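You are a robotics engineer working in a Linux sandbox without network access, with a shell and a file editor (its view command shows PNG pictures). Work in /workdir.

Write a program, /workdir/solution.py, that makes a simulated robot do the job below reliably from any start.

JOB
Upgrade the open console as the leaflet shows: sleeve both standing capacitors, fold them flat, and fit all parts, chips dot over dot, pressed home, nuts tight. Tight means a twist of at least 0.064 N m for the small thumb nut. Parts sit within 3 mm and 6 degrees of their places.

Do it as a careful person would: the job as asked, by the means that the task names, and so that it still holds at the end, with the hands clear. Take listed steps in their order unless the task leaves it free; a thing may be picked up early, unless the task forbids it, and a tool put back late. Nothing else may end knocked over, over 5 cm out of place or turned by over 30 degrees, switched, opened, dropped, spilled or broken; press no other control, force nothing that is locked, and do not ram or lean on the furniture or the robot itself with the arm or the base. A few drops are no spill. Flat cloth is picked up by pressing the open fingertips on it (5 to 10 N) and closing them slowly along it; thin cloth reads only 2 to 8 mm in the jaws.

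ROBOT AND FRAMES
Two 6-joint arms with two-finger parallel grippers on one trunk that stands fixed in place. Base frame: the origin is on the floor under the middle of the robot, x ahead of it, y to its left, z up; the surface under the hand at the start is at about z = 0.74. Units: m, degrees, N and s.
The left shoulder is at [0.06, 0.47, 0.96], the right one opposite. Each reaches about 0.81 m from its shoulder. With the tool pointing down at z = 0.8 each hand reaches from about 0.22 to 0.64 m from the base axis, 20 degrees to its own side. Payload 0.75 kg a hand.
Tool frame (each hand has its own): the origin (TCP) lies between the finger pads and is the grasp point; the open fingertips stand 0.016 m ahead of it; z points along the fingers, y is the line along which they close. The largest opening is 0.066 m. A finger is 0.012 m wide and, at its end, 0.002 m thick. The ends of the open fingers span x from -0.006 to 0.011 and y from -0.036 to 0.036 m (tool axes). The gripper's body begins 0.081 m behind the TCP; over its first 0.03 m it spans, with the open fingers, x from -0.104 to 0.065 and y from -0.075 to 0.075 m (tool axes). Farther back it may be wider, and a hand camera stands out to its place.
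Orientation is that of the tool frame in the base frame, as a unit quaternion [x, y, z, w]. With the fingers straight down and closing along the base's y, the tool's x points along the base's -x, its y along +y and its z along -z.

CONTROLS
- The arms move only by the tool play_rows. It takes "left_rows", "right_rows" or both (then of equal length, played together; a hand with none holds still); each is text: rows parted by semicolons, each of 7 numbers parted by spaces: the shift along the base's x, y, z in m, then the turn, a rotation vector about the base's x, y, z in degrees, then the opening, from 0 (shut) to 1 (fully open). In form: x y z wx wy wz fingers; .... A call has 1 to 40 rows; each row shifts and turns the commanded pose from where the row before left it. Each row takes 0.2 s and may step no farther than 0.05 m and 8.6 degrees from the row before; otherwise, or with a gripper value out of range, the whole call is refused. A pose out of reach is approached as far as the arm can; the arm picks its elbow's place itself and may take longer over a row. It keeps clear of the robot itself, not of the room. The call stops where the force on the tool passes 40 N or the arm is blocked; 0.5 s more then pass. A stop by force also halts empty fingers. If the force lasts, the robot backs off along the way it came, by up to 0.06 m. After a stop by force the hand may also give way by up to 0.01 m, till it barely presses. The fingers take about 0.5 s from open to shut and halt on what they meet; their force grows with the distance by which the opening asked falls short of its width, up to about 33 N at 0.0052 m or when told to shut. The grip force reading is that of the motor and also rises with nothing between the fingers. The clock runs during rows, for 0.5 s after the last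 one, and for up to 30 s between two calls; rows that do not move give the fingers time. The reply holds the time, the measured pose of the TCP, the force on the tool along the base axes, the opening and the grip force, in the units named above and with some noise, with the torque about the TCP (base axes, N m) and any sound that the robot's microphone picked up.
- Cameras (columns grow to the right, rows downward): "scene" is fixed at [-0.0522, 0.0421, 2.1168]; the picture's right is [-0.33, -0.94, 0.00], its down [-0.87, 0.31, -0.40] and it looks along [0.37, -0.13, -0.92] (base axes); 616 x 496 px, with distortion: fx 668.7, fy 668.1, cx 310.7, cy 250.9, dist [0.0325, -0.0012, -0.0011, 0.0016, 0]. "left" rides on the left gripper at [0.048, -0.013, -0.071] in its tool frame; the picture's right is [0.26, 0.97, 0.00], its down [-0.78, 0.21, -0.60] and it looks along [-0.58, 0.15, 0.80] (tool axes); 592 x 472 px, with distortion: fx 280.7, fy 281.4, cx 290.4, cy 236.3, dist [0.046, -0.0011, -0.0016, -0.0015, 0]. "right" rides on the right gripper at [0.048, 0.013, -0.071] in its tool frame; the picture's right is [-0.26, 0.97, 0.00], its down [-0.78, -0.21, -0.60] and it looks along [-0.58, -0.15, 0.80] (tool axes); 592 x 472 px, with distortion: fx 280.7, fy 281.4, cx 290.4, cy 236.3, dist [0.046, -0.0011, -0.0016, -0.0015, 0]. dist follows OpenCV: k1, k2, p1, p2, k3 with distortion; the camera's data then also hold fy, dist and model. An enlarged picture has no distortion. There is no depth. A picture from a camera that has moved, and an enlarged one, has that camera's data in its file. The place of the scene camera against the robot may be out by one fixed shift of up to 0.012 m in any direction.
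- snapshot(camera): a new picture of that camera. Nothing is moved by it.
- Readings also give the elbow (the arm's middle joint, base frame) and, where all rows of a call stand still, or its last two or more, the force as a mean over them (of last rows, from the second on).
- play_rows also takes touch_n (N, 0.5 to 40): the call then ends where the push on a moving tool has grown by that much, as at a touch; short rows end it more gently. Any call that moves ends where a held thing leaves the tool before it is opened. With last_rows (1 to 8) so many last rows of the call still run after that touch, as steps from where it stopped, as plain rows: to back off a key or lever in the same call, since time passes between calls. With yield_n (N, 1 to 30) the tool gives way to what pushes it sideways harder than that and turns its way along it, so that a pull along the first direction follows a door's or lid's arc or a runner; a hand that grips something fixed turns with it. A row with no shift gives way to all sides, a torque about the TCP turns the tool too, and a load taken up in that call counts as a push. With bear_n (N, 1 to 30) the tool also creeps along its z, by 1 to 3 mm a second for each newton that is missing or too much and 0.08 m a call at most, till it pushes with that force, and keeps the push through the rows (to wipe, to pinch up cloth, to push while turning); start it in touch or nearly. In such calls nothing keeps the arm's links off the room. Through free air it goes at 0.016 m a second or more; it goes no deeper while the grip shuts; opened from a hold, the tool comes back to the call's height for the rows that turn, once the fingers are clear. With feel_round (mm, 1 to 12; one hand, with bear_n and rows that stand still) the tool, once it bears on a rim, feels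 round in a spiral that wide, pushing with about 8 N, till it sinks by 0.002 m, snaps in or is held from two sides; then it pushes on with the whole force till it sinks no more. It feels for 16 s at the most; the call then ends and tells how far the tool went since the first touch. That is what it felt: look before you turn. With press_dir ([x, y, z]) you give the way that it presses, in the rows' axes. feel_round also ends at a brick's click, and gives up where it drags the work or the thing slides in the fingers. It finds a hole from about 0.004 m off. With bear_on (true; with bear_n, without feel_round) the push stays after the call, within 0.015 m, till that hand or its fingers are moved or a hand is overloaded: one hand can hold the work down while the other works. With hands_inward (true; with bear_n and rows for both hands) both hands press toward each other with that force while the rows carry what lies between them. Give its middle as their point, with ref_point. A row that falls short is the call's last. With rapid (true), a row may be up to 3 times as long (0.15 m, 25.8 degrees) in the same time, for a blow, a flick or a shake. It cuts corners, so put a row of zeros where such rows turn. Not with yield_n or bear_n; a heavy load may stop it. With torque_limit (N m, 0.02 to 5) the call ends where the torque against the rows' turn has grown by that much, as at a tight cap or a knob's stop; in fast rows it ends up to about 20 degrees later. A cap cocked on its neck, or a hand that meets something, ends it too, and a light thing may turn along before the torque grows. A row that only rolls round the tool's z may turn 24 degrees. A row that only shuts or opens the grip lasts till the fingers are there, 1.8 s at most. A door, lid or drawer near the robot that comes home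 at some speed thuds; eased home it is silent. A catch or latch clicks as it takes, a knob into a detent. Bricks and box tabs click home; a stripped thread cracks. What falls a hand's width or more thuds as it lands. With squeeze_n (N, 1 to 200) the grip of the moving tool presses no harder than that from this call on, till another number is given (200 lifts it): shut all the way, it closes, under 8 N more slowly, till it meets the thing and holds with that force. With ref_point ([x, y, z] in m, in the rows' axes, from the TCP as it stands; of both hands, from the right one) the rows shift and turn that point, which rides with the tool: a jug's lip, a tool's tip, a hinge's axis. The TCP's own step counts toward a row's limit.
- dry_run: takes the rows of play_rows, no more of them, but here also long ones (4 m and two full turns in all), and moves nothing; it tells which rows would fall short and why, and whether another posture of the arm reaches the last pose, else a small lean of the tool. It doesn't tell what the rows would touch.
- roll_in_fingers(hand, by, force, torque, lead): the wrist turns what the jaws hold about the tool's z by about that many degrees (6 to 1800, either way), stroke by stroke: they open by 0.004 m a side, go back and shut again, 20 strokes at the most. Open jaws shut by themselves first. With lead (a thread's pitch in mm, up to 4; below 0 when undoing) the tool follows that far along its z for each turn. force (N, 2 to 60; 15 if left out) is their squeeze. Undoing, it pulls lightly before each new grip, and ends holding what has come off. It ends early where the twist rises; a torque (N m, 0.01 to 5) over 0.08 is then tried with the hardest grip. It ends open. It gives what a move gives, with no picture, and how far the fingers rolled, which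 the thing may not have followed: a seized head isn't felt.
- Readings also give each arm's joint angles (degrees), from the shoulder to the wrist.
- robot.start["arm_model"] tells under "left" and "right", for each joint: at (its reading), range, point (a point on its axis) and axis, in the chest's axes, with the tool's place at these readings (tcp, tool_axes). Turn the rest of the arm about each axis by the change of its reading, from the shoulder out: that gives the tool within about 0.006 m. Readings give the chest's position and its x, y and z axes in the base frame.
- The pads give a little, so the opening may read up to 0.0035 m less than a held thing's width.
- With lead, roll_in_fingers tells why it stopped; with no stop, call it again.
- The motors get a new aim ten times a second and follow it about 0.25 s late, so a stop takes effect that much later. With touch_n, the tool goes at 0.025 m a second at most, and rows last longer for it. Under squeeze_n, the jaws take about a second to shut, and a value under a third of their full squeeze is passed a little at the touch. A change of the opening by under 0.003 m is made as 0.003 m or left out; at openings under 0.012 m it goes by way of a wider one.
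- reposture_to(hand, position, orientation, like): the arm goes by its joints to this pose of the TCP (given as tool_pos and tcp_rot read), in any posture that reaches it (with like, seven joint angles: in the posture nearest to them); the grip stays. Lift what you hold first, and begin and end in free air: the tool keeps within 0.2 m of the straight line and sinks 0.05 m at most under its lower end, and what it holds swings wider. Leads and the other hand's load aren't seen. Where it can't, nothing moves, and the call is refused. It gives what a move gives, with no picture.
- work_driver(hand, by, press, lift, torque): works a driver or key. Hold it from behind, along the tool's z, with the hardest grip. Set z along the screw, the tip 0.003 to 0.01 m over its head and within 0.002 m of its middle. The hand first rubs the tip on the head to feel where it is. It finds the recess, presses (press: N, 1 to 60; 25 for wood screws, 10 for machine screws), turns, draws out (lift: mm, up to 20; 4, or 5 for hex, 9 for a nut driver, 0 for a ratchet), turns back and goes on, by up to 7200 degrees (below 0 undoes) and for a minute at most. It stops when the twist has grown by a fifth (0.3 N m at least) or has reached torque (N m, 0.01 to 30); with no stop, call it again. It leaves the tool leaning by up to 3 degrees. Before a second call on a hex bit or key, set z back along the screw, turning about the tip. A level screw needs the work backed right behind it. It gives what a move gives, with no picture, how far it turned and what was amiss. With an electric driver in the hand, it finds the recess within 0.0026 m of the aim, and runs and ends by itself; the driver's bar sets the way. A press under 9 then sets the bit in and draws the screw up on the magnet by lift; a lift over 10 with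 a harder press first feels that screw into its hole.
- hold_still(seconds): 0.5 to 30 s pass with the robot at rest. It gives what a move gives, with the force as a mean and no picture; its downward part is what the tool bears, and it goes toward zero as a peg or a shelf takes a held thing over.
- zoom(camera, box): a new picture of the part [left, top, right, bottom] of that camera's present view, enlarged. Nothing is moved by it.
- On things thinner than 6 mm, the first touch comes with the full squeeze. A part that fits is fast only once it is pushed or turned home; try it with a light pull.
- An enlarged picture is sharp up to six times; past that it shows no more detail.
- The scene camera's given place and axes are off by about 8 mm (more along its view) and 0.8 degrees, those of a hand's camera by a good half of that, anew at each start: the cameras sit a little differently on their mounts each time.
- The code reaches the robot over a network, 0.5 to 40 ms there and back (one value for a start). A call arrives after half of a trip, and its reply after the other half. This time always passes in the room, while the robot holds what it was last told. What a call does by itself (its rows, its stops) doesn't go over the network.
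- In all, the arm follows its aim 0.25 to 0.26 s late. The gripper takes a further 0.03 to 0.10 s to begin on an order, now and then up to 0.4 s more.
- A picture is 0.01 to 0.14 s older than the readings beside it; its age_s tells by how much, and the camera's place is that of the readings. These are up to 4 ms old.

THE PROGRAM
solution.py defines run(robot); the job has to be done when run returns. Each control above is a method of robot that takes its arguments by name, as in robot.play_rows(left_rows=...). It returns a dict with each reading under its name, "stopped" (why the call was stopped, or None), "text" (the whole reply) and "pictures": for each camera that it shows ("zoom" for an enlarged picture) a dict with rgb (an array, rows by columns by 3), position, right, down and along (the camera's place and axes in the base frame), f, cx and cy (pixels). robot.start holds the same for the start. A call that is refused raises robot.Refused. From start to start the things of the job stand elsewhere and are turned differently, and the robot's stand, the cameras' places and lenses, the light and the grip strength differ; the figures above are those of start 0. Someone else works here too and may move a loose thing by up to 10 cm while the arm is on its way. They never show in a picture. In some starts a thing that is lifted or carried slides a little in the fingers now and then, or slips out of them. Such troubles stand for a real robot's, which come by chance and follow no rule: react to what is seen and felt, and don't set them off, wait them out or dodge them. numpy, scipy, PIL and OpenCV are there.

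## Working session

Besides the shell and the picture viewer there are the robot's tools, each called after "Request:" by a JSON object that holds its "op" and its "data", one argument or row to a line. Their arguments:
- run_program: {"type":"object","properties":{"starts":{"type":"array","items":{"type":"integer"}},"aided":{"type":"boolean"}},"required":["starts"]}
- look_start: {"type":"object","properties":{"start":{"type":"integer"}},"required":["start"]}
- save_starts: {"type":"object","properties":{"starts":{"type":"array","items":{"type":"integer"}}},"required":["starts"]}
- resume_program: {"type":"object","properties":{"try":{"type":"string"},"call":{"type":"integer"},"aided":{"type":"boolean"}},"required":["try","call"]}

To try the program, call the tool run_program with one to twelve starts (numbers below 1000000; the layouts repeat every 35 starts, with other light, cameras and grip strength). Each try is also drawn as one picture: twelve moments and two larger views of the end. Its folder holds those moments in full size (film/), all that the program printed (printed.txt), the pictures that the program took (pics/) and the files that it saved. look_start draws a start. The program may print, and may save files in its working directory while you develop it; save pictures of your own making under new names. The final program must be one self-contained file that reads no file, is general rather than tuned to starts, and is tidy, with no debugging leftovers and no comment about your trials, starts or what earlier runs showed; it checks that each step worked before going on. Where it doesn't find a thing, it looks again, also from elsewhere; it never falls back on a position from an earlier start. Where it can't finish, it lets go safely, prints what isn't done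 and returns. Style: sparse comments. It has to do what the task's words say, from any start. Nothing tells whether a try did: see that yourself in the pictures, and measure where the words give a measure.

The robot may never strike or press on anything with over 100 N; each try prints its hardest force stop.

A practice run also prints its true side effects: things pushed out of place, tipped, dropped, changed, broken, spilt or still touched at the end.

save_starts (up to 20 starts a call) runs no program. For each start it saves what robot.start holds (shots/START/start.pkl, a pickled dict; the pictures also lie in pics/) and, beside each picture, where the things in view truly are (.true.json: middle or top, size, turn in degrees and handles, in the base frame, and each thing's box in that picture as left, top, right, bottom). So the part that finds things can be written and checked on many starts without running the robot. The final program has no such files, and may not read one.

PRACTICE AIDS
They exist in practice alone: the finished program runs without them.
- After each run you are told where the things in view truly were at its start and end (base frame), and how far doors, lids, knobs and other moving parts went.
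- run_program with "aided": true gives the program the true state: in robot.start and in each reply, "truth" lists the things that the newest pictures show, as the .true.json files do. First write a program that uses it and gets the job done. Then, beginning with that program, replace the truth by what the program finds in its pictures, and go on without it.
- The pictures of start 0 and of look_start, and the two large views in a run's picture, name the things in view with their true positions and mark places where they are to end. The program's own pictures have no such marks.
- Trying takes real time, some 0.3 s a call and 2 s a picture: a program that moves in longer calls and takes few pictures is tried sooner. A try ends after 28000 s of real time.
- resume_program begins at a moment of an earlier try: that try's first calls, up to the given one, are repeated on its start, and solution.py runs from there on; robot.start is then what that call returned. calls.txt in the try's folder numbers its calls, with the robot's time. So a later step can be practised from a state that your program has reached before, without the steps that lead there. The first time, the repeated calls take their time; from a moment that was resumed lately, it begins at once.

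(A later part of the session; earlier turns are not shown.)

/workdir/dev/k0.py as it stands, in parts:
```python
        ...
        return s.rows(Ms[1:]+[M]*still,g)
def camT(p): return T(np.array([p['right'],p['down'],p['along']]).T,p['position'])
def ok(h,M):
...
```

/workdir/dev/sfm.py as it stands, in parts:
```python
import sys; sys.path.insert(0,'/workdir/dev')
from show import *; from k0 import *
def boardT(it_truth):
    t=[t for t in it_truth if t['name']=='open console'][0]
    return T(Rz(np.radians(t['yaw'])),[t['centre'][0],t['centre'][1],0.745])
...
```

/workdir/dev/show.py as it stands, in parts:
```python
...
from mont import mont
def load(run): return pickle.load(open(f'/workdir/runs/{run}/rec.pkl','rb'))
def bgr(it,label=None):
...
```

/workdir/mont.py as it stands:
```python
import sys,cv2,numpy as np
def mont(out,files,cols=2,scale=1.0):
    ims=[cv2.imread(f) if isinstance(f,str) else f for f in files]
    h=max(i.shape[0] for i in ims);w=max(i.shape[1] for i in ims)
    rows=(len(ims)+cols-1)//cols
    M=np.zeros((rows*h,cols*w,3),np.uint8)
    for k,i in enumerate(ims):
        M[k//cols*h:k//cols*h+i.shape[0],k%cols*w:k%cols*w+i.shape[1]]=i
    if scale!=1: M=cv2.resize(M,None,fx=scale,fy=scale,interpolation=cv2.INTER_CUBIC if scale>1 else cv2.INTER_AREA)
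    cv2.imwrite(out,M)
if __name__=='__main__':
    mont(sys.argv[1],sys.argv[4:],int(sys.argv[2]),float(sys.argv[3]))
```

View /workdir/tmp/a.png

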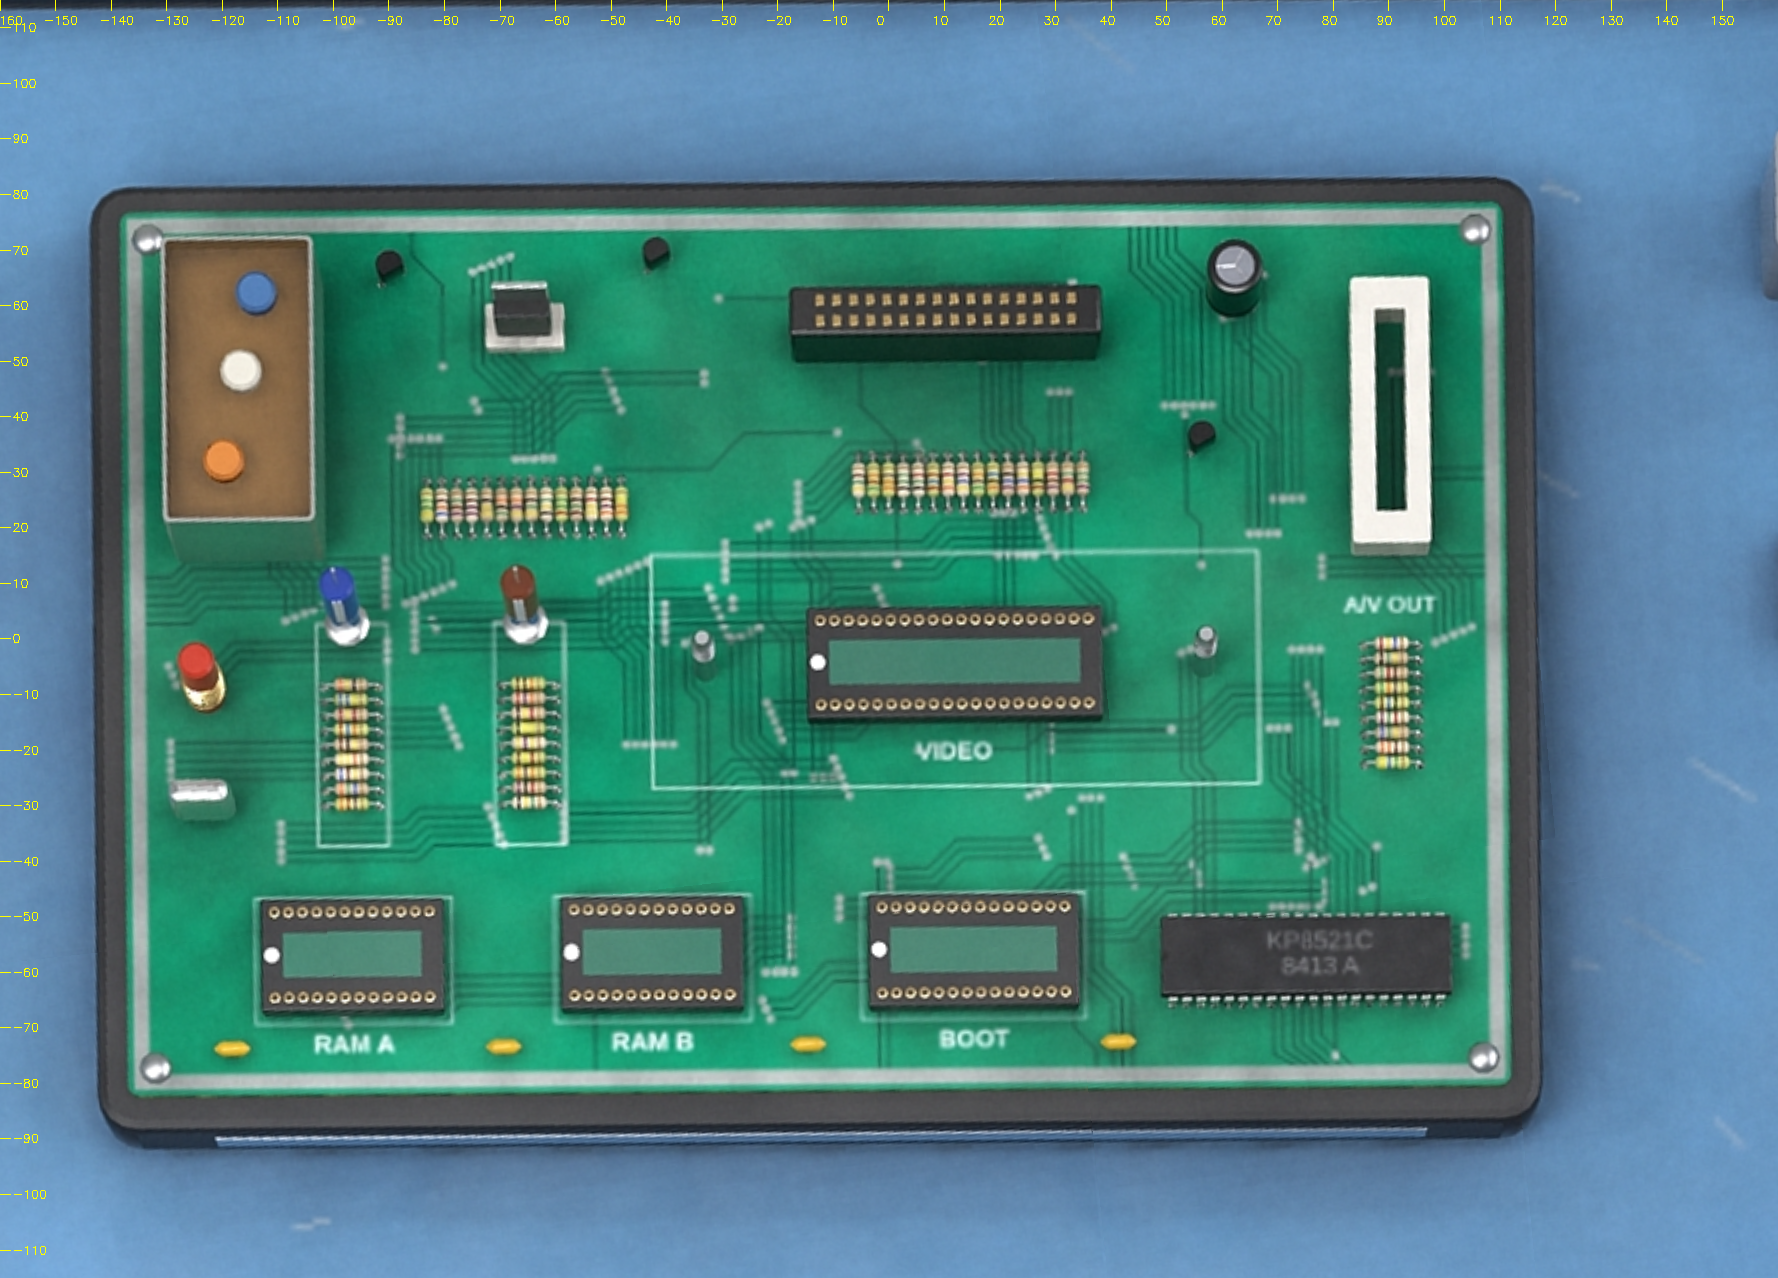

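```bash
mkdir -p /workdir/src; cd /workdir; cat > src/a_base.py <<'E'
import cv2
import numpy as np
from scipy.spatial.transform import Rotation

cv2.setNumThreads(1)

# Lengths are in millimetres and angles in radians; only the robot's controls use metres and degrees.
DEG = np.pi / 180
EX, EY, EZ = np.eye(3)


def rot(axis, angle=1.0):
    return cv2.Rodrigues(np.asarray(axis, float) * angle)[0]


def rotvec(R):
    return Rotation.from_matrix(R).as_rotvec()


def pose(R=None, p=(0, 0, 0)):
    M = np.eye(4)
    M[:3, 3] = p
    if R is not None:
        M[:3, :3] = R
    return M


def shift(*p):
    return pose(None, np.ravel(p))


def inv(M):
    return pose(M[:3, :3].T, -M[:3, :3].T @ M[:3, 3])


def apply(M, P):
    return np.asarray(P) @ M[:3, :3].T + M[:3, 3]


def twist(x):
    return pose(rot(x[3:]), x[:3])


def untwist(M):
    return np.r_[M[:3, 3], rotvec(M[:3, :3])]


def norm(v):
    return np.linalg.norm(v, axis=-1)


def unit(v):
    return v / (norm(v)[..., None] + 1e-12)


def angle(a, b):
    return np.arccos(np.clip(np.sum(unit(a) * unit(b), -1), -1, 1))


def swing(a, b):
    """The shortest turn that takes direction a to direction b."""
    return rot(unit(np.cross(a, b)), angle(a, b))


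def apart(A, B):
    d = untwist(inv(A) @ B)
    return norm(d[:3]), norm(d[3:])


def blend(A, B, s):
    turn = rot(rotvec(B[:3, :3] @ A[:3, :3].T), s)
    return pose(turn @ A[:3, :3], A[:3, 3] + s * (B[:3, 3] - A[:3, 3]))
E
cat > src/b_shape.py <<'E'
from a_base import *


# ---------------------------------------------------------------- shapes and pictures

class Piece:
    """A box or a cylinder; with no thickness along its axis, a marking on a face.

    tone is +1 where it is brighter than what lies round it, -1 where darker and 0 where either.
    """

    def __init__(self, lo, hi, tone=0, paint=None, axis=2, round_=False, facing=1, weight=1.0, corner=0.0):
        self.lo, self.hi = np.array(lo, float), np.array(hi, float)
        self.tone, self.paint, self.axis, self.round = tone, paint, axis, round_
        self.facing, self.weight, self.corner = facing, weight, corner
        self.flat = self.hi[axis] - self.lo[axis] < 1e-6


def box(x, y, z, *args, **kw):
    spans = [s if np.ndim(s) else (-s / 2, s / 2) for s in (x, y, z)]
    return Piece([s[0] for s in spans], [s[1] for s in spans], *args, **kw)


def span(middle, size):
    return middle - size / 2, middle + size / 2


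def rod(a, b, diameter, ends, *args, axis=2, **kw):
    spans = [span(a, diameter), span(b, diameter)]
    spans.insert(axis, ends if np.ndim(ends) else (ends, ends))
    return box(*spans, *args, axis=axis, round_=True, **kw)


class Shape:
    """Points along the edges of a set of pieces, and which of them an eye sees."""

    def __init__(self, pieces, step=1.5):
        self.pieces, self.step = pieces, step
        rows = []
        for k, p in enumerate(pieces):
            if p.weight:
                rows += [np.r_[row, k] for row in (self._rims(p) if p.round else self._borders(p))]
        rows = np.array(rows)
        self.point, self.along, self.face_a, self.face_b = (rows[:, i:i + 3] for i in (0, 3, 6, 9))
        self.owner = rows[:, 12].astype(int)
        self.tone = np.array([p.tone for p in pieces])
        self.weight = np.array([p.weight for p in pieces])
        self.flat = np.array([p.flat for p in pieces])
        self.size = np.array([np.sort(p.hi - p.lo)[1] for p in pieces])
        self.solids = [p for p in pieces if not p.flat]
        self.lo = np.min([p.lo for p in pieces], 0)
        self.hi = np.max([p.hi for p in pieces], 0)

    def _borders(self, p):
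        E = np.eye(3)
        for i in range(3):
            j, k = (i + 1) % 3, (i + 2) % 3
            if j == p.axis:
                j, k = k, j
            margin = p.corner if i != p.axis else 0
            length = p.hi[i] - p.lo[i] - 2 * margin
            if length < 0.5:
                continue
            n = int(np.clip(length / self.step, 1, 40))
            for sj in (-1, 1):
                for sk in ((p.facing,) if p.flat else (-1, 1)):
                    at = (p.lo + p.hi) / 2 + (sj * E[j] + sk * E[k]) * (p.hi - p.lo) / 2
                    if i == p.axis:
                        at -= (sj * E[j] + sk * E[k]) * p.corner * 0.2
                    for s in (np.arange(n) + 0.5) / n - 0.5:
                        yield np.r_[at + s * length * E[i], E[i], sk * E[k], sj * E[j]]

    def _rims(self, p):
        E = np.eye(3)
        i, j, k = p.axis, (p.axis + 1) % 3, (p.axis + 2) % 3
        radius = (p.hi[j] - p.lo[j]) / 2
        n = 4 * int(np.clip(np.ceil(1.6 * radius / self.step), 1, 10))
        for si in ((p.facing,) if p.flat else (-1, 1)):
            for a in (np.arange(n) + 0.5) * 2 * np.pi / n:
                out = np.cos(a) * E[j] + np.sin(a) * E[k]
                at = (p.lo + p.hi) / 2 + si * E[i] * (p.hi - p.lo) / 2 + radius * out
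                yield np.r_[at, np.cross(E[i], out), si * E[i], out]

    def hides(self, eye, points, margin=0.0):
        """Which of the points lie behind a solid piece, seen from the eye."""
        hidden = np.zeros(len(points), bool)
        ray = eye - points
        ray[np.abs(ray) < 1e-6] = 1e-6
        start = 0.25 / norm(ray)
        for p in self.solids:
            grow = margin - 0.04
            a, b = (p.lo - grow - points) / ray, (p.hi + grow - points) / ray
            near, far = np.minimum(a, b), np.maximum(a, b)
            enter = np.maximum(np.maximum(near[:, 0], near[:, 1]), np.maximum(near[:, 2], start))
            leave = np.minimum(np.minimum(far[:, 0], far[:, 1]), np.minimum(far[:, 2], 1))
            hit = enter < leave
            if p.round and hit.any():
                across = [i for i in range(3) if i != p.axis]
                o, d = (points[hit] - (p.lo + p.hi) / 2)[:, across], ray[hit][:, across]
                t = np.clip(-np.sum(o * d, 1) / np.sum(d * d, 1), enter[hit], leave[hit])
                hit[hit] = norm(o + t[:, None] * d) < (p.hi - p.lo)[across[0]] / 2 + grow
            hidden |= hit
        return hidden

    def edges(self, eye, keep=None):
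        """Seen edge points: place, direction, way out of the piece, tone, weight, size and piece."""
        ray = unit(eye - self.point)
        a, b = np.sum(ray * self.face_a, 1), np.sum(ray * self.face_b, 1)
        flat = self.flat[self.owner]
        seen = np.where(flat, a > 0.2, np.maximum(a, b) > 0.02)
        crease = ~flat & (np.minimum(a, b) > 0.02)
        out = np.where((flat | (a > b))[:, None], self.face_b, self.face_a)
        parts = [(self.point[seen], self.along[seen], out[seen], crease[seen], self.owner[seen])]
        for k, p in enumerate(self.pieces):
            if p.round and not p.flat and p.weight:
                axis, middle = np.eye(3)[p.axis], (p.lo + p.hi) / 2
                length, radius = (p.hi - p.lo) @ axis, (p.hi - p.lo)[p.axis - 1] / 2
                to_eye = (eye - middle) * (1 - axis)
                c = radius / (norm(to_eye) + 1e-9)
                if c < 0.9:
                    n = max(1, int(length / self.step))
                    run = ((np.arange(n) + 0.5) / n - 0.5)[:, None] * length * axis + middle
                    for side in (-1, 1):
                        o = c * unit(to_eye) + side * np.sqrt(1 - c * c) * np.cross(axis, unit(to_eye))
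                        parts.append((run + radius * o, np.tile(axis, (n, 1)), np.tile(o, (n, 1)),
                                      np.zeros(n, bool), np.full(n, k)))
        P, along, out, crease, owner = (np.concatenate(c) for c in zip(*parts))
        use = np.arange(len(P)) if keep is None else np.flatnonzero(keep(P))
        use = use[~self.hides(eye, P[use])]
        crease, owner = crease[use], owner[use]
        return (P[use], along[use], out[use], np.where(crease, 0, self.tone[owner]),
                self.weight[owner] * np.where(crease, 0.35, 1), self.size[owner], owner)


class View:
    """A picture without distortion, with the camera's pose and a mask of what is in the way."""

    def __init__(self, picture, camera):
        self.rgb = np.asarray(picture['rgb'])
        self.f, self.middle = picture['f'], np.array([picture['cx'], picture['cy']])
        self.camera = camera
        self.blocked = np.zeros(self.rgb.shape[:2], np.uint8)
        self._soft = {}

    def soft(self, sigma):
        sigma = 2 ** (round(2 * np.log2(max(sigma, 0.7))) / 2)
        if sigma not in self._soft:
            self._soft[sigma] = cv2.GaussianBlur(self.rgb.astype(np.float32), (0, 0), sigma)
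        return self._soft[sigma]

    def pixel(self, c):
        return c[..., :2] / np.maximum(c[..., 2:], 1.0) * self.f + self.middle

    def project(self, P):
        return self.pixel(apply(inv(self.camera), P))

    def rays(self, u):
        flat = (np.asarray(u, float) - self.middle) / self.f
        return np.concatenate([flat, np.ones_like(flat[..., :1])], -1) @ self.camera[:3, :3].T

    def on_level(self, u, z):
        d, eye = self.rays(u), self.camera[:3, 3]
        return eye + d * (z - eye[2]) / np.minimum(d[..., 2:], -0.05)

    def free(self, u, border=3):
        h, w = self.blocked.shape
        x, y = u[..., 0], u[..., 1]
        inside = (x > border) & (x < w - 1 - border) & (y > border) & (y < h - 1 - border)
        return inside & (self.blocked[np.clip(y, 0, h - 1).astype(int), np.clip(x, 0, w - 1).astype(int)] == 0)


def sample(image, u):
    u = u.astype(np.float32)
    return cv2.remap(image, u[..., 0], u[..., 1], cv2.INTER_LINEAR, borderMode=cv2.BORDER_REPLICATE)


def project_edges(view, local, P, along, out):
    """Pixels of edge points and their outward normals in the picture; local is the shape's pose in the camera."""
    c = apply(local, P)
    u = view.pixel(c)
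    t = unit(view.pixel(c + 0.1 * along @ local[:3, :3].T) - u)
    n = np.c_[t[:, 1], -t[:, 0]]
    n *= np.where(np.sum((view.pixel(c + 0.1 * out @ local[:3, :3].T) - u) * n, 1) < 0, -1, 1)[:, None]
    return c, u, n


def find_steps(view, u, n, tone, stride, reach=6):
    """Offsets along n, in pixels, and strengths of the three clearest steps in colour near each point."""
    d = np.arange(-reach - 2, reach + 3) * stride
    line = u[:, None] + d[None, :, None] * n[:, None]
    aside = 1.3 * stride * np.c_[n[:, 1], -n[:, 0]][:, None]
    image = view.soft(0.7 * stride)
    v = (sample(image, line) + sample(image, line + aside) + sample(image, line - aside)) / 3
    g = v[:, :-2] - v[:, 2:]
    size = np.sqrt(np.mean(g * g, 2))
    mean = (v[:, :-2] + v[:, 2:]) / 2
    contrast = np.sqrt(np.mean((g / (0.7 * mean + 0.3 * mean.mean(2, keepdims=True) + 14)) ** 2, 2))[:, 1:-1]
    contrast *= np.where(g[:, 1:-1].sum(2) * tone[:, None] < 0, 0.2, 1)
    a, b, c = size[:, :-2], size[:, 1:-1], size[:, 2:]
    strength = np.where((b >= a) & (b > c), contrast ** 2 / (contrast ** 2 + 0.09 ** 2), 0)
    offset = d[2:-2] + stride * 0.5 * (a - c) / np.minimum(a - 2 * b + c, -1e-6)
    rank = np.argsort(-strength * (1 + contrast), 1)[:, :3]
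    return np.take_along_axis(offset, rank, 1), np.take_along_axis(strength, rank, 1)


class Fit:
    def __init__(self, M, score=0.0, seen=0.0, info=None):
        self.pose, self.score, self.seen = M, score, seen
        self.info = np.zeros((6, 6)) if info is None else info


def stiffness(mm, degrees):
    """Information matrix of a pose that is known to so many mm and degrees."""
    return np.diag(1 / np.r_[np.broadcast_to(mm, 3), np.broadcast_to(degrees, 3) * DEG] ** 2)


def fit_edges(shape, view, M, reach, prior=None, anchor=None, finest=1.0, screens=()):
    """Moves the pose M until the shape's edges lie on the picture's, searching within reach pixels at first.

    prior (in the shape's axes) holds the pose near anchor. screens are (shape, pose) that may hide it.
    """
    anchor = M if anchor is None else anchor
    prior = stiffness(30, 30) if prior is None else prior
    to_camera = inv(view.camera)
    strides = [max(reach / 6, finest)]
    while strides[-1] > finest:
        strides.append(max(strides[-1] / 1.8, finest))
    result = Fit(M)
    for stride in [strides[0]] + strides + [finest]:
        local = to_camera @ M
        P, along, out, tone, weight, size, owner = shape.edges(
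            inv(local)[:3, 3], lambda P: view.free(view.pixel(apply(local, P))))
        c, u, n = project_edges(view, local, P, along, out)
        use = size * view.f / c[:, 2] > (2.5 * stride if stride > finest else 1.0)
        for other, place in screens:
            use &= ~other.hides(apply(inv(place), view.camera[:3, 3]), apply(inv(place) @ M, P), 0.5)
        if use.sum() < 8:
            return Fit(M)
        P, tone, weight, c, u, n, owner = (v[use] for v in (P, tone, weight, c, u, n, owner))
        offset, strength = find_steps(view, u, n, tone, stride)
        pull = np.c_[n, -np.sum(n * c[:, :2], 1) / c[:, 2]] * view.f / c[:, 2:] @ local[:3, :3]
        J = np.c_[pull, np.cross(P, pull)]
        off_anchor, x = untwist(inv(anchor) @ M), np.zeros(6)
        for sigma in np.array([3.5, 2.5, 1.7, 1.2, 0.9]) * stride:
            w = strength * np.exp(-0.5 * ((offset - (J @ x)[:, None]) / sigma) ** 2)
            total = w.sum(1) + 1e-9
            trust = weight * total / (total + 0.15) / (3 * stride) ** 2
            info = J.T * trust @ J
            x = np.linalg.solve(info + prior, J.T @ (trust * np.sum(w * offset, 1) / total) - prior @ off_anchor)
        M = M @ twist(x)
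        support = np.max(strength * np.exp(-0.5 * ((offset - (J @ x)[:, None]) / (1.2 * stride)) ** 2), 1)
        result = Fit(M, weight @ support / weight.sum(), weight.sum(), info)
        result.points = P, u, n, support, weight, owner, np.sum(w * offset, 1) / total, trust, J
    return result
E
cat > dev/board0.py <<'E'
import sys; sys.path[:0]=['/workdir/src','/workdir/dev']
from b_shape import *
PCB=18
def socket(x,y,n,L,top):
    ps=[box(span(x,L),span(y,20),(PCB,top),-1), box(span(x,L-8),span(y,8),(top,top),1), rod(x-L/2+2,y,3,top,1)]
    ps+=[rod(x+(i-(n-1)/2)*2.54,y+s*7.62,1.8,top,1) for i in range(n) for s in(-1,1)]
    return ps
def outline(x,y,w=0.6):
    return [box(span(a,w),y,(PCB,PCB),1) for a in x]+[box(x,span(a,w),(PCB,PCB),1) for a in y]
names={}
def board():
    ps=[]
    def add(name,p):
        names[name]=len(ps); ps.extend(p if isinstance(p,list) else [p])
    add('case',box(262,172,(0,PCB-1.6),-1,corner=8))
    add('pcb',box(250,160,(PCB,PCB),1,corner=4))
    add('ramA',socket(-84,-56,12,33,23));add('ramB',socket(-30,-56,12,33,23));add('boot',socket(28,-56,14,38,23));add('video',socket(24,-4,20,53,23))
    add('cpu',box(span(88,52),span(-56,14),(PCB+1,PCB+5),-1))
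    add('av',[box(span(102,14),span(40,48),(PCB,27),1),box(span(102,5),span(40,36),(27,27),-1)])
    add('conn',box(span(24,56),span(56,8),(PCB,32),-1))
    add('mod',box(span(-103,27),span(42,51),(PCB,42),0))
    add('regfoot',box(span(-53,14),span(56,8),(PCB,20),1));add('reg',box(span(-53,10),span(56,4),(20,35),-1))
    add('studs',[rod(x,-4,3.6,(PCB,36),0) for x in(-21,69)])
    add('caps',[rod(x,2,6,(34,47),0) for x in(-84,-52)])
    add('ecap',rod(74,63,10,(PCB,32),-1))
    add('coil',rod(-110,-9,6,(PCB,38),0))
    add('xtal',box(span(-110.5,11),span(-29,4),(PCB,28),0,corner=2))
    add('screws',[rod(a*120,b*75,5.5,PCB+1,1) for a in(-1,1) for b in(-1,1)])
    add('silk',outline((-31,79),(-25,17)));add('silkc1',outline((-90.5,-77.5),(-35,5)));add('silkc2',outline((-58.5,-45.5),(-35,5)))
    add('trans',[rod(x,y,4.8,(21,26),-1) for x,y in((-77,67),(-29,69),(69,35))])
    add('band',[box(span(a*122.5,2.4),150,(PCB,PCB),1) for a in(-1,1)]+[box(240,span(a*77.5,2.4),(PCB,PCB),1) for a in(-1,1)])
    add('res',[box(span(-52.5,37),span(25,6),(20,20),1),box(span(28,42.5),span(29,6),(20,20),1),box(span(102.5,6),span(-11.5,24),(20,20),1),box(span(-84,6),span(-17.5,24),(20,20),1),box(span(-52,6),span(-17.5,24),(20,20),1)])
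    return ps
E
cat > dev/dv.py <<'E'
import sys; sys.path[:0]=['/workdir/src','/workdir/dev','/workdir']
from b_shape import *
import pickle
from mont import mont
def load(run): return pickle.load(open(f'/workdir/runs/{run}/rec.pkl','rb'))
def camera_of(p):
    u,_,v=np.linalg.svd(np.array([p['right'],p['down'],p['along']]).T)
    return pose(u@v,np.array(p['position'])*1000)
def truthB(tr):
    t=[t for t in tr if t['name']=='open console'][0]
    return pose(rot(EZ,t['yaw']*DEG),[t['centre'][0]*1000,t['centre'][1]*1000,745])
def draw(view,shape,M,label=None,im=None,col=(0,255,255),scale=1):
    if im is None:
        im=np.ascontiguousarray(view.rgb[...,::-1]).copy()
        if scale!=1: im=cv2.resize(im,None,fx=scale,fy=scale,interpolation=cv2.INTER_CUBIC)
    L=inv(view.camera)@M
    P=shape.edges(inv(L)[:3,3])[0]
    for u in view.pixel(apply(L,P)):
        if np.abs(u).max()<3000: cv2.circle(im,tuple((((u+.5)*scale-.5)*16).astype(int)),12,col,-1,cv2.LINE_AA,4)
    if label is not None: cv2.putText(im,str(label),(4,16),0,0.55,(0,255,255),2)
    return im
E
cat > dev/t1.py <<'E'
from dv import *
import board0,time
S=Shape(board0.board(),2.0)
out=[];ims=[]
def green(rgb):
    r,g,b=[rgb[...,i].astype(float) for i in range(3)]
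    return ((g>1.35*r+8)&(g>1.1*b)).astype('f4')
for run in ('004_start8','004_start15','004_start5'):
    R=load(run);B=truthB(R[0]['truth'])
    for i,it in enumerate(R):
        if it['tag'] not in('boardfull','boardzoom'): continue
        v=View(it['pic'],camera_of(it['pic']))
        t=time.time()
        if it['tag']=='boardfull':
            best=None
            C=inv(B)@v.camera
            for a in (-4,0,4):
              for b in (-4,0,4):
                M=B@inv(C@pose(rot([a*DEG,b*DEG,0]))@inv(C))
                f=fit_edges(S,v,M,20,stiffness(8,5))
                if best is None or f.score>best.score: best=f
            f=best
        else: f=fit_edges(S,v,f.pose,4)
        Ctrue=B@inv(f.pose)@v.camera
        print(run,i,it['cam'],round(f.score,2),round(f.seen),(Ctrue[:3,3]-v.camera[:3,3]).round(1),(rotvec(Ctrue[:3,:3]@v.camera[:3,:3].T)/DEG).round(1),round(time.time()-t,2))
        out.append((run,i,f.pose,f.score))
        if run=='004_start8' and i<16: ims.append(draw(v,S,f.pose,i))
pickle.dump(out,open('tmp/t1.pkl','wb'))
mont('tmp/a.png',ims[:6],3)
E
python3 dev/t1.py | awk 'NR%2==0'
```

```text
004_start8 7 left 0.66 1297 [ 4.   6.5 -2.3] [-2.6  2.1 -0.1] 0.1
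004_start8 9 left 0.63 1317 [ 3.7  6.6 -2.6] [-0.7  3.  -0.2] 0.09
004_start8 11 left 0.53 872 [-1.8  5.9 -3.1] [-1.7  0.8  0. ] 0.09
004_start8 13 left 0.56 2541 [-0.1 -3.3 -2. ] [-2.6  1.  -0.9] 0.19
004_start8 15 left 0.62 1295 [-0.2 11.8 -2.9] [-3.9  1.6  0. ] 0.09
004_start8 17 left 0.54 1601 [ 7.2  4.1 -1.5] [-1.3  2.3 -0.1] 0.11
004_start8 29 right 0.5 1096 [ 1.4  0.8 -0.6] [ 0.3  1.6 -0.2] 0.11
004_start8 31 right 0.56 2084 [-0.6 -1.9 -1.8] [-0.2  1.1 -0.6] 0.12
004_start8 33 right 0.54 991 [-3.4  6.7 -1. ] [-0.8 -1.2 -0.6] 0.09
004_start8 35 right 0.49 2208 [0.  2.1 0.8] [-1.3 -0.2 -0.2] 0.14
004_start8 37 right 0.51 1398 [-1.2  3.  -1.2] [-0.2  0.9 -0.7] 0.11
004_start8 39 right 0.59 1865 [-0.1  0.3 -0.7] [-1.   0.2 -0.2] 0.11
004_start15 7 left 0.66 1088 [3.  2.3 4.4] [-2.2  2.2  3.3] 0.1
004_start15 9 left 0.64 2305 [3.6 1.2 3.1] [-2.3  2.   3.7] 0.15
004_start15 11 left 0.55 1025 [0.2 1.7 4.9] [-1.8  1.2  2.9] 0.08
004_start15 13 left 0.51 1949 [2.8 1.9 3.5] [-2.2  1.2  3.1] 0.14
004_start15 15 left 0.59 1528 [1.7 6.2 5.1] [-3.1  2.   3. ] 0.09
004_start15 17 left 0.54 1685 [1.9 1.9 4.2] [-2.6  2.   3. ] 0.16
004_start15 32 right 0.55 1193 [ 9.7 -2.9  6. ] [ 2.4  3.3 -4.2] 0.08
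004_start15 34 right 0.59 2290 [ 3.8 -2.7  2.4] [ 4.1  4.  -5.9] 0.14
004_start15 36 right 0.53 1031 [ 5.9 -7.3  3. ] [ 2.2  2.7 -5.5] 0.08
004_start15 38 right 0.55 2564 [ 2.6 -4.5  3.1] [ 3.7  3.8 -3.7] 0.12
004_start15 40 right 0.59 1491 [ 5.2 -8.9 -7. ] [ 2.7  4.9 -3.9] 0.1
004_start15 42 right 0.54 1625 [ 5.1 -5.4 -0.6] [ 4.2  3.6 -5.8] 0.14
004_start5 7 left 0.65 1014 [ 2.3 -0.2 -3.5] [ 2.2 -0.5 -1.4] 0.09
004_start5 9 left 0.53 1960 [ 1.5  0.2 -1.1] [ 1.8  0.6 -1.9] 0.1
004_start5 11 left 0.54 779 [ 2.7 -2.2 -4.5] [ 2.9 -0.3 -0.8] 0.06
004_start5 13 left 0.41 1786 [-0.3  0.6 -1.9] [ 1.7  0.  -1.9] 0.13
004_start5 15 left 0.58 1394 [ 2.8  2.7 -4.6] [ 1.5 -0.3 -0.9] 0.11
004_start5 17 left 0.5 1641 [ 1.6 -0.6 -2.3] [ 2.1 -0.3 -0.9] 0.09
004_start5 29 right 0.45 1069 [ 0.5  6.  -3.3] [-3.7 -1.4  1.6] 0.07
004_start5 31 right 0.49 1640 [ 0.   0.7 -1. ] [-2.7 -0.8  2.4] 0.09
004_start5 33 right 0.47 882 [-6.2 18.6 -2.5] [-6.1 -2.9  1.9] 0.07
004_start5 35 right 0.4 1823 [0.8 3.6 1.1] [-4.2 -1.4  0.8] 0.1
004_start5 37 right 0.49 1541 [2.3 8.9 3.9] [-2.9 -1.8  0.5] 0.09
004_start5 39 right 0.48 1679 [-2.4  2.9 -1.9] [-1.6 -2.5  2.4] 0.1
```

View /workdir/tmp/a.png

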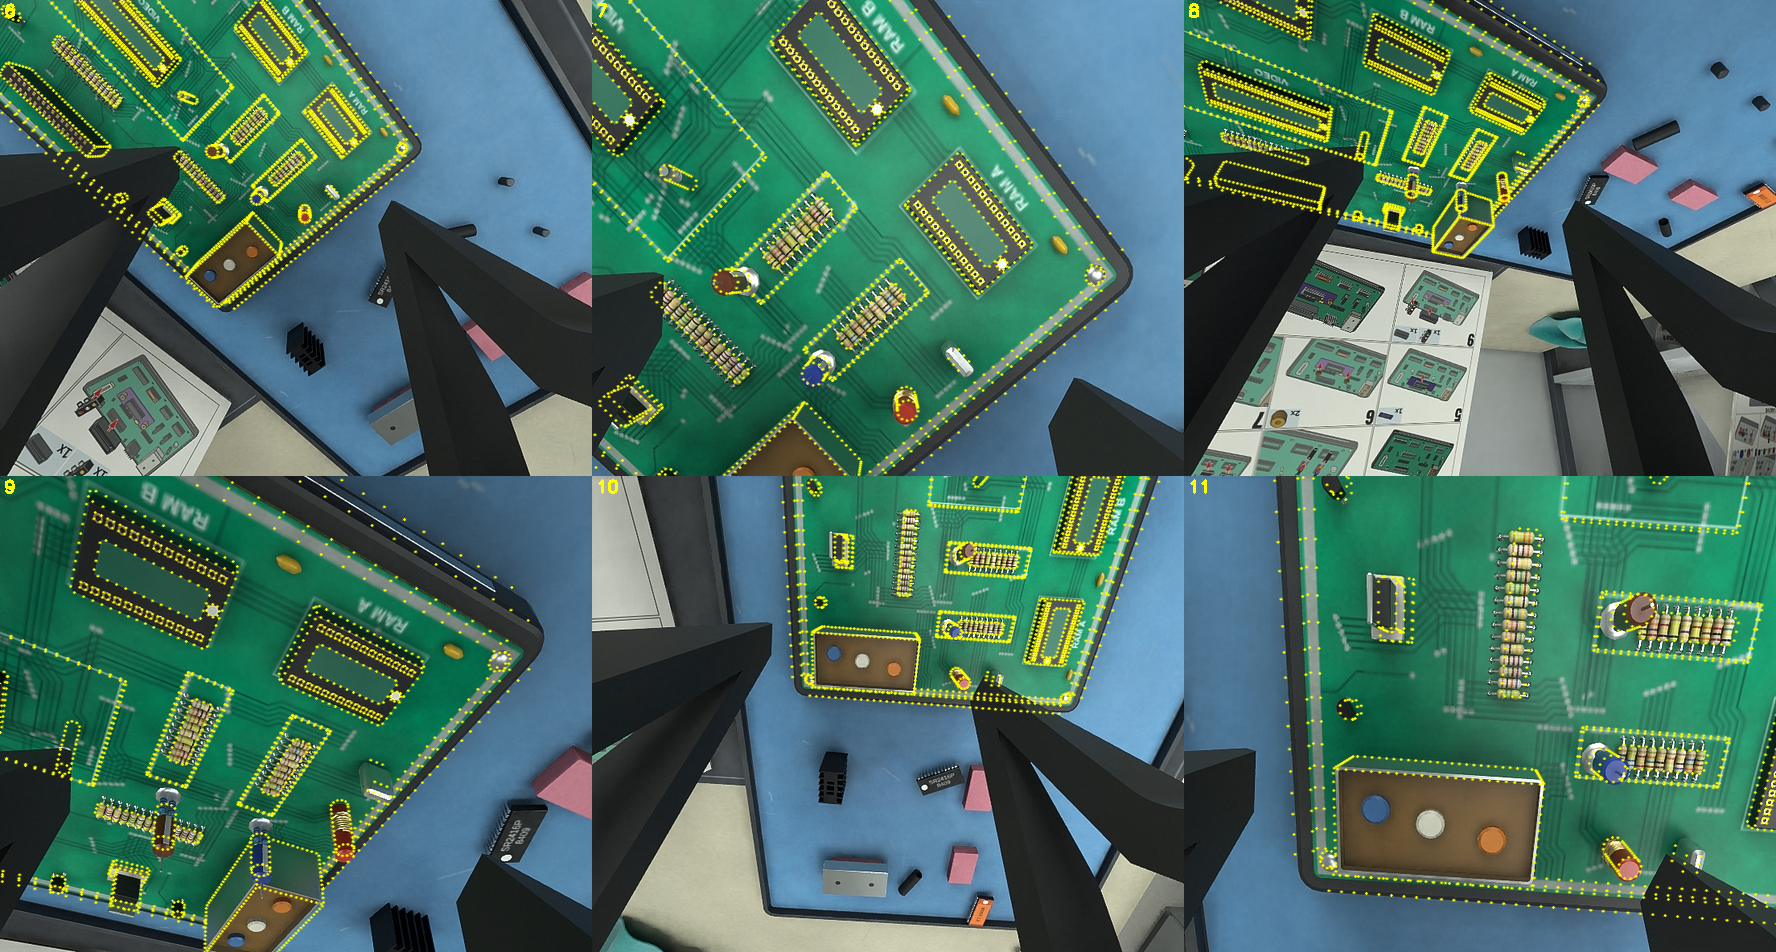

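```bash
cd /workdir; cat > dev/ba.py <<'E'
from dv import *
def ba(pieces,views,poses,groups=None,iters=6,reach=(12,8,6,6,4,4),sig=1.5,step=1.5,fixed={},screens=None):
    # groups: list of lists of piece indices that share one change of middle and size
    ing={k for g in (groups or []) for k in g}
    groups=(groups or [])+[[k] for k in range(len(pieces)) if k not in ing]
    gid=np.zeros(len(pieces),int)
    for j,g in enumerate(groups): gid[g]=j
    G=len(groups);tot=np.zeros(6*G)
    for it in range(iters):
        S=Shape(pieces,step)
        H=np.zeros((6*G,6*G));b=np.zeros(6*G);sc=[]
        mid=np.array([(p.lo+p.hi)/2 for p in pieces]);sz=np.array([p.hi-p.lo for p in pieces])
        for k,v in enumerate(views):
            f=fit_edges(S,v,poses[k],5);poses[k]=f.pose;sc.append(f.score)
            L=inv(v.camera)@f.pose
            P,al,out,tone,w,size,own=S.edges(inv(L)[:3,3],lambda P:v.free(v.pixel(apply(L,P))))
            c,u,n=project_edges(v,L,P,al,out)
            st=max(1,reach[it]/6)
            off,s=find_steps(v,u,n,tone,st)
            ww=s*np.exp(-.5*(off/(reach[it]/2.5))**2);t=ww.sum(1)+1e-9
            r=(ww*off).sum(1)/t;tr=w*t/(t+.15)/4
            pull=np.c_[n,-np.sum(n*c[:,:2],1)/c[:,2]]*v.f/c[:,2:]@L[:3,:3]
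            Jp=np.c_[pull,np.cross(P,pull)]
            fr=(P-mid[own])/np.maximum(sz[own],1e-6)*(sz[own]>1e-6)
            Js=pull*fr
            for j,p in enumerate(pieces):
                if p.round:
                    m=own==j;a,bb=(p.axis+1)%3,(p.axis+2)%3
                    Js[m,a]+=Js[m,bb];Js[m,bb]=0
            J=np.zeros((len(P),6*G))
            for d in range(3):
                J[np.arange(len(P)),6*gid[own]+d]=pull[:,d];J[np.arange(len(P)),6*gid[own]+3+d]=Js[:,d]
            A=Jp.T*tr@Jp+1e-6*np.eye(6);Bm=Jp.T*tr@J
            K=np.linalg.solve(A,Bm)
            H+=J.T*tr@J-Bm.T@K;b+=J.T@(tr*r)-K.T@(Jp.T@(tr*r))
        pr=np.full(6*G,1/sig**2)
        for k,idx in fixed.items(): pr[6*gid[k]+np.array(idx)]=1e7
        x=np.linalg.solve(H+np.diag(pr),b-pr*tot);tot+=x
        for j,p in enumerate(pieces):
            d=x[6*gid[j]:6*gid[j]+6].copy()
            if p.round: d[3+(p.axis+2)%3]=d[3+(p.axis+1)%3]
            s=np.where(sz[j]>1e-6,np.maximum(sz[j]+d[3:],0.2),0)
            p.lo=mid[j]+d[:3]-s/2;p.hi=mid[j]+d[:3]+s/2
        print('it',it,'score',np.mean(sc).round(3),np.min(sc).round(2))
    return groups
def report(p,name=''):
    m=(p.lo+p.hi)/2;s=p.hi-p.lo
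    print(f"{name:8s}{'rod' if p.round else 'box'} mid {m[0]:7.2f} {m[1]:7.2f} {m[2]:6.2f} size {s[0]:6.2f} {s[1]:6.2f} {s[2]:5.2f}  z {p.lo[2]:.2f}..{p.hi[2]:.2f}")
E
cat > dev/t2.py <<'E'
from ba import *
import board0
ps=board0.board();N=board0.names
out=pickle.load(open('tmp/t1.pkl','rb'));Rs={r:load(r) for r in {o[0] for o in out}}
views=[];poses=[]
for run,i,M,s in out:
    it=Rs[run][i];v=View(it['pic'],camera_of(it['pic']))
    d=cv2.GaussianBlur(v.rgb,(0,0),2).max(2)<45
    n,lab,st,_=cv2.connectedComponentsWithStats(cv2.morphologyEx(d.astype('u1'),cv2.MORPH_OPEN,np.ones((9,9))))
    for j in range(1,n):
        if st[j,1]+st[j,3]>470 and st[j,4]>3000: v.blocked|=cv2.dilate((lab==j).astype('u1'),np.ones((15,15)))
    if it['tag']=='boardzoom' or i%4==0: views.append(v);poses.append(M)
groups=[list(range(N[k]+3,N[k]+3+2*n)) for k,n in(('ramA',12),('ramB',12),('boot',14),('video',20))]
groups.append(list(range(N['screws'],N['screws']+4)))
g=ba(ps,views,poses,groups,fixed={N['screws']:[0,1],N['pcb']:[2]},step=2.0,iters=8,reach=(14,10,8,8,6,6,4,4))
inv_={v:k for k,v in N.items()}
for j,p in enumerate(ps):
    if any(j in gg[1:] for gg in groups): continue
    report(p,inv_.get(j,''))
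pickle.dump((ps,),open('tmp/board_ps.pkl','wb'))
S=Shape(ps,2.0)
mont('tmp/a.png',[draw(views[k],S,poses[k],k,scale=1.6) for k in (2,8,13,23)],2)
E
python3 dev/t2.py
```

```text
it 0 score 0.57 0.41
it 1 score 0.618 0.47
it 2 score 0.649 0.49
it 3 score 0.679 0.5
it 4 score 0.693 0.51
it 5 score 0.716 0.53
it 6 score 0.721 0.54
it 7 score 0.745 0.57
case    box mid   -0.37   -0.12   8.08 size 259.16 170.37 14.50  z 0.83..15.33
pcb     box mid    0.21   -0.01  18.00 size 247.46 157.46  0.00  z 18.00..18.00
ramA    box mid  -83.61  -55.75  19.91 size  32.85  19.85  4.50  z 17.66..22.16
        box mid  -83.77  -55.78  22.38 size  24.91   7.90  0.00  z 22.38..22.38
        rod mid  -98.15  -55.77  22.39 size   2.62   2.62  0.00  z 22.39..22.39
        rod mid  -97.68  -63.39  22.25 size   1.90   1.90  0.00  z 22.25..22.25
ramB    box mid  -29.95  -55.73  20.00 size  32.81  19.81  4.60  z 17.70..22.30
        box mid  -30.06  -55.74  22.52 size  24.90   7.93  0.00  z 22.52..22.52
        rod mid  -44.47  -55.76  22.40 size   2.63   2.63  0.00  z 22.40..22.40
        rod mid  -44.02  -63.37  22.40 size   1.93   1.93  0.00  z 22.40..22.40
boot    box mid   27.67  -55.67  19.98 size  37.84  19.99  4.43  z 17.76..22.19
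        box mid   27.65  -55.73  22.58 size  30.02   7.92  0.00  z 22.58..22.58
        rod mid   10.70  -55.73  22.48 size   2.68   2.68  0.00  z 22.48..22.48
        rod mid   11.19  -63.36  22.45 size   1.94   1.94  0.00  z 22.45..22.45
video   box mid   24.65   -4.01  20.13 size  52.67  19.58  4.14  z 18.07..22.20
        box mid   24.65   -4.05  22.51 size  45.16   7.95  0.00  z 22.51..22.51
        rod mid    0.15   -4.03  22.43 size   2.65   2.65  0.00  z 22.43..22.43
        rod mid    0.54  -11.69  22.39 size   1.96   1.96  0.00  z 22.39..22.39
cpu     box mid   87.44  -57.01  21.61 size  52.56  13.93  1.29  z 20.97..22.25
av      box mid  103.30   39.73  21.82 size  13.83  47.63  7.26  z 18.19..25.45
        box mid  103.22   39.75  25.30 size   5.31  36.10  0.00  z 25.30..25.30
conn    box mid   23.58   55.64  25.56 size  55.02   8.46 14.74  z 18.19..32.93
mod     box mid -101.61   41.64  28.34 size  26.27  50.11 22.24  z 17.22..39.47
regfoot box mid  -51.83   57.59  20.70 size  14.11   8.10  0.20  z 20.60..20.80
reg     box mid  -51.95   57.63  25.09 size   9.73   4.11 11.53  z 19.32..30.86
studs   rod mid  -20.14   -4.03  27.08 size   2.84   2.84 19.38  z 17.39..36.77
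        rod mid   69.38   -3.96  27.04 size   3.31   3.31 19.21  z 17.44..36.65
caps    rod mid  -83.77    1.91  42.51 size   5.92   5.92 14.45  z 35.29..49.73
        rod mid  -51.99    1.96  42.32 size   5.91   5.91 14.80  z 34.93..49.72
ecap    rod mid   75.39   63.56  25.07 size   9.46   9.46 12.53  z 18.81..31.34
coil    rod mid -109.62   -8.04  30.42 size   6.45   6.45 17.31  z 21.76..39.07
xtal    box mid -110.50  -28.60  24.52 size  11.00   3.58 11.48  z 18.78..30.26
screws  rod mid -120.00  -75.00  19.09 size   5.81   5.81  0.00  z 19.09..19.09
silk    box mid  -29.78   -4.21  18.01 size   0.71  42.76  0.00  z 18.01..18.01
        box mid   79.38   -3.18  18.25 size   1.22  44.80  0.00  z 18.25..18.25
        box mid   24.84  -25.20  18.12 size 109.98   0.79  0.00  z 18.12..18.12
        box mid   24.75   16.82  18.09 size 110.24   1.17  0.00  z 18.09..18.09
silkc1  box mid  -90.01  -15.10  17.99 size   0.63  40.87  0.00  z 17.99..17.99
        box mid  -77.32  -15.18  17.97 size   1.07  40.79  0.00  z 17.97..17.97
        box mid  -83.65  -35.19  17.94 size  13.39   0.63  0.00  z 17.94..17.94
        box mid  -83.63    4.91  17.99 size  13.51   1.10  0.00  z 17.99..17.99
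silkc2  box mid  -58.05  -15.18  18.04 size   0.85  40.76  0.00  z 18.04..18.04
        box mid  -45.54  -15.15  18.01 size   1.18  40.59  0.00  z 18.01..18.01
        box mid  -51.70  -35.16  18.03 size  13.18   0.72  0.00  z 18.03..18.03
        box mid  -51.71    4.86  17.98 size  13.30   1.13  0.00  z 17.98..17.98
trans   rod mid  -75.91   67.77  22.46 size   4.53   4.53  4.27  z 20.32..24.59
        rod mid  -28.19   69.79  22.64 size   4.48   4.48  4.47  z 20.40..24.88
        rod mid   69.23   35.96  22.67 size   4.34   4.34  4.23  z 20.55..24.78
band    box mid -122.08   -1.20  17.96 size   2.87 150.41  0.00  z 17.96..17.96
        box mid  122.05   -0.19  18.14 size   3.60 151.11  0.00  z 18.14..18.14
        box mid   -2.66  -77.23  18.22 size 241.16   2.91  0.00  z 18.22..18.22
        box mid    1.67   77.10  18.11 size 242.82   3.06  0.00  z 18.11..18.11
res     box mid  -52.20   25.69  20.06 size  36.84   5.82  0.00  z 20.06..20.06
        box mid   27.97   29.65  20.18 size  42.53   5.85  0.00  z 20.18..20.18
        box mid  103.33  -11.25  20.21 size   6.11  23.48  0.00  z 20.21..20.21
        box mid  -83.63  -17.32  19.76 size   5.73  23.33  0.00  z 19.76..19.76
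        box mid  -51.78  -17.33  19.93 size   5.74  23.41  0.00  z 19.93..19.93
```

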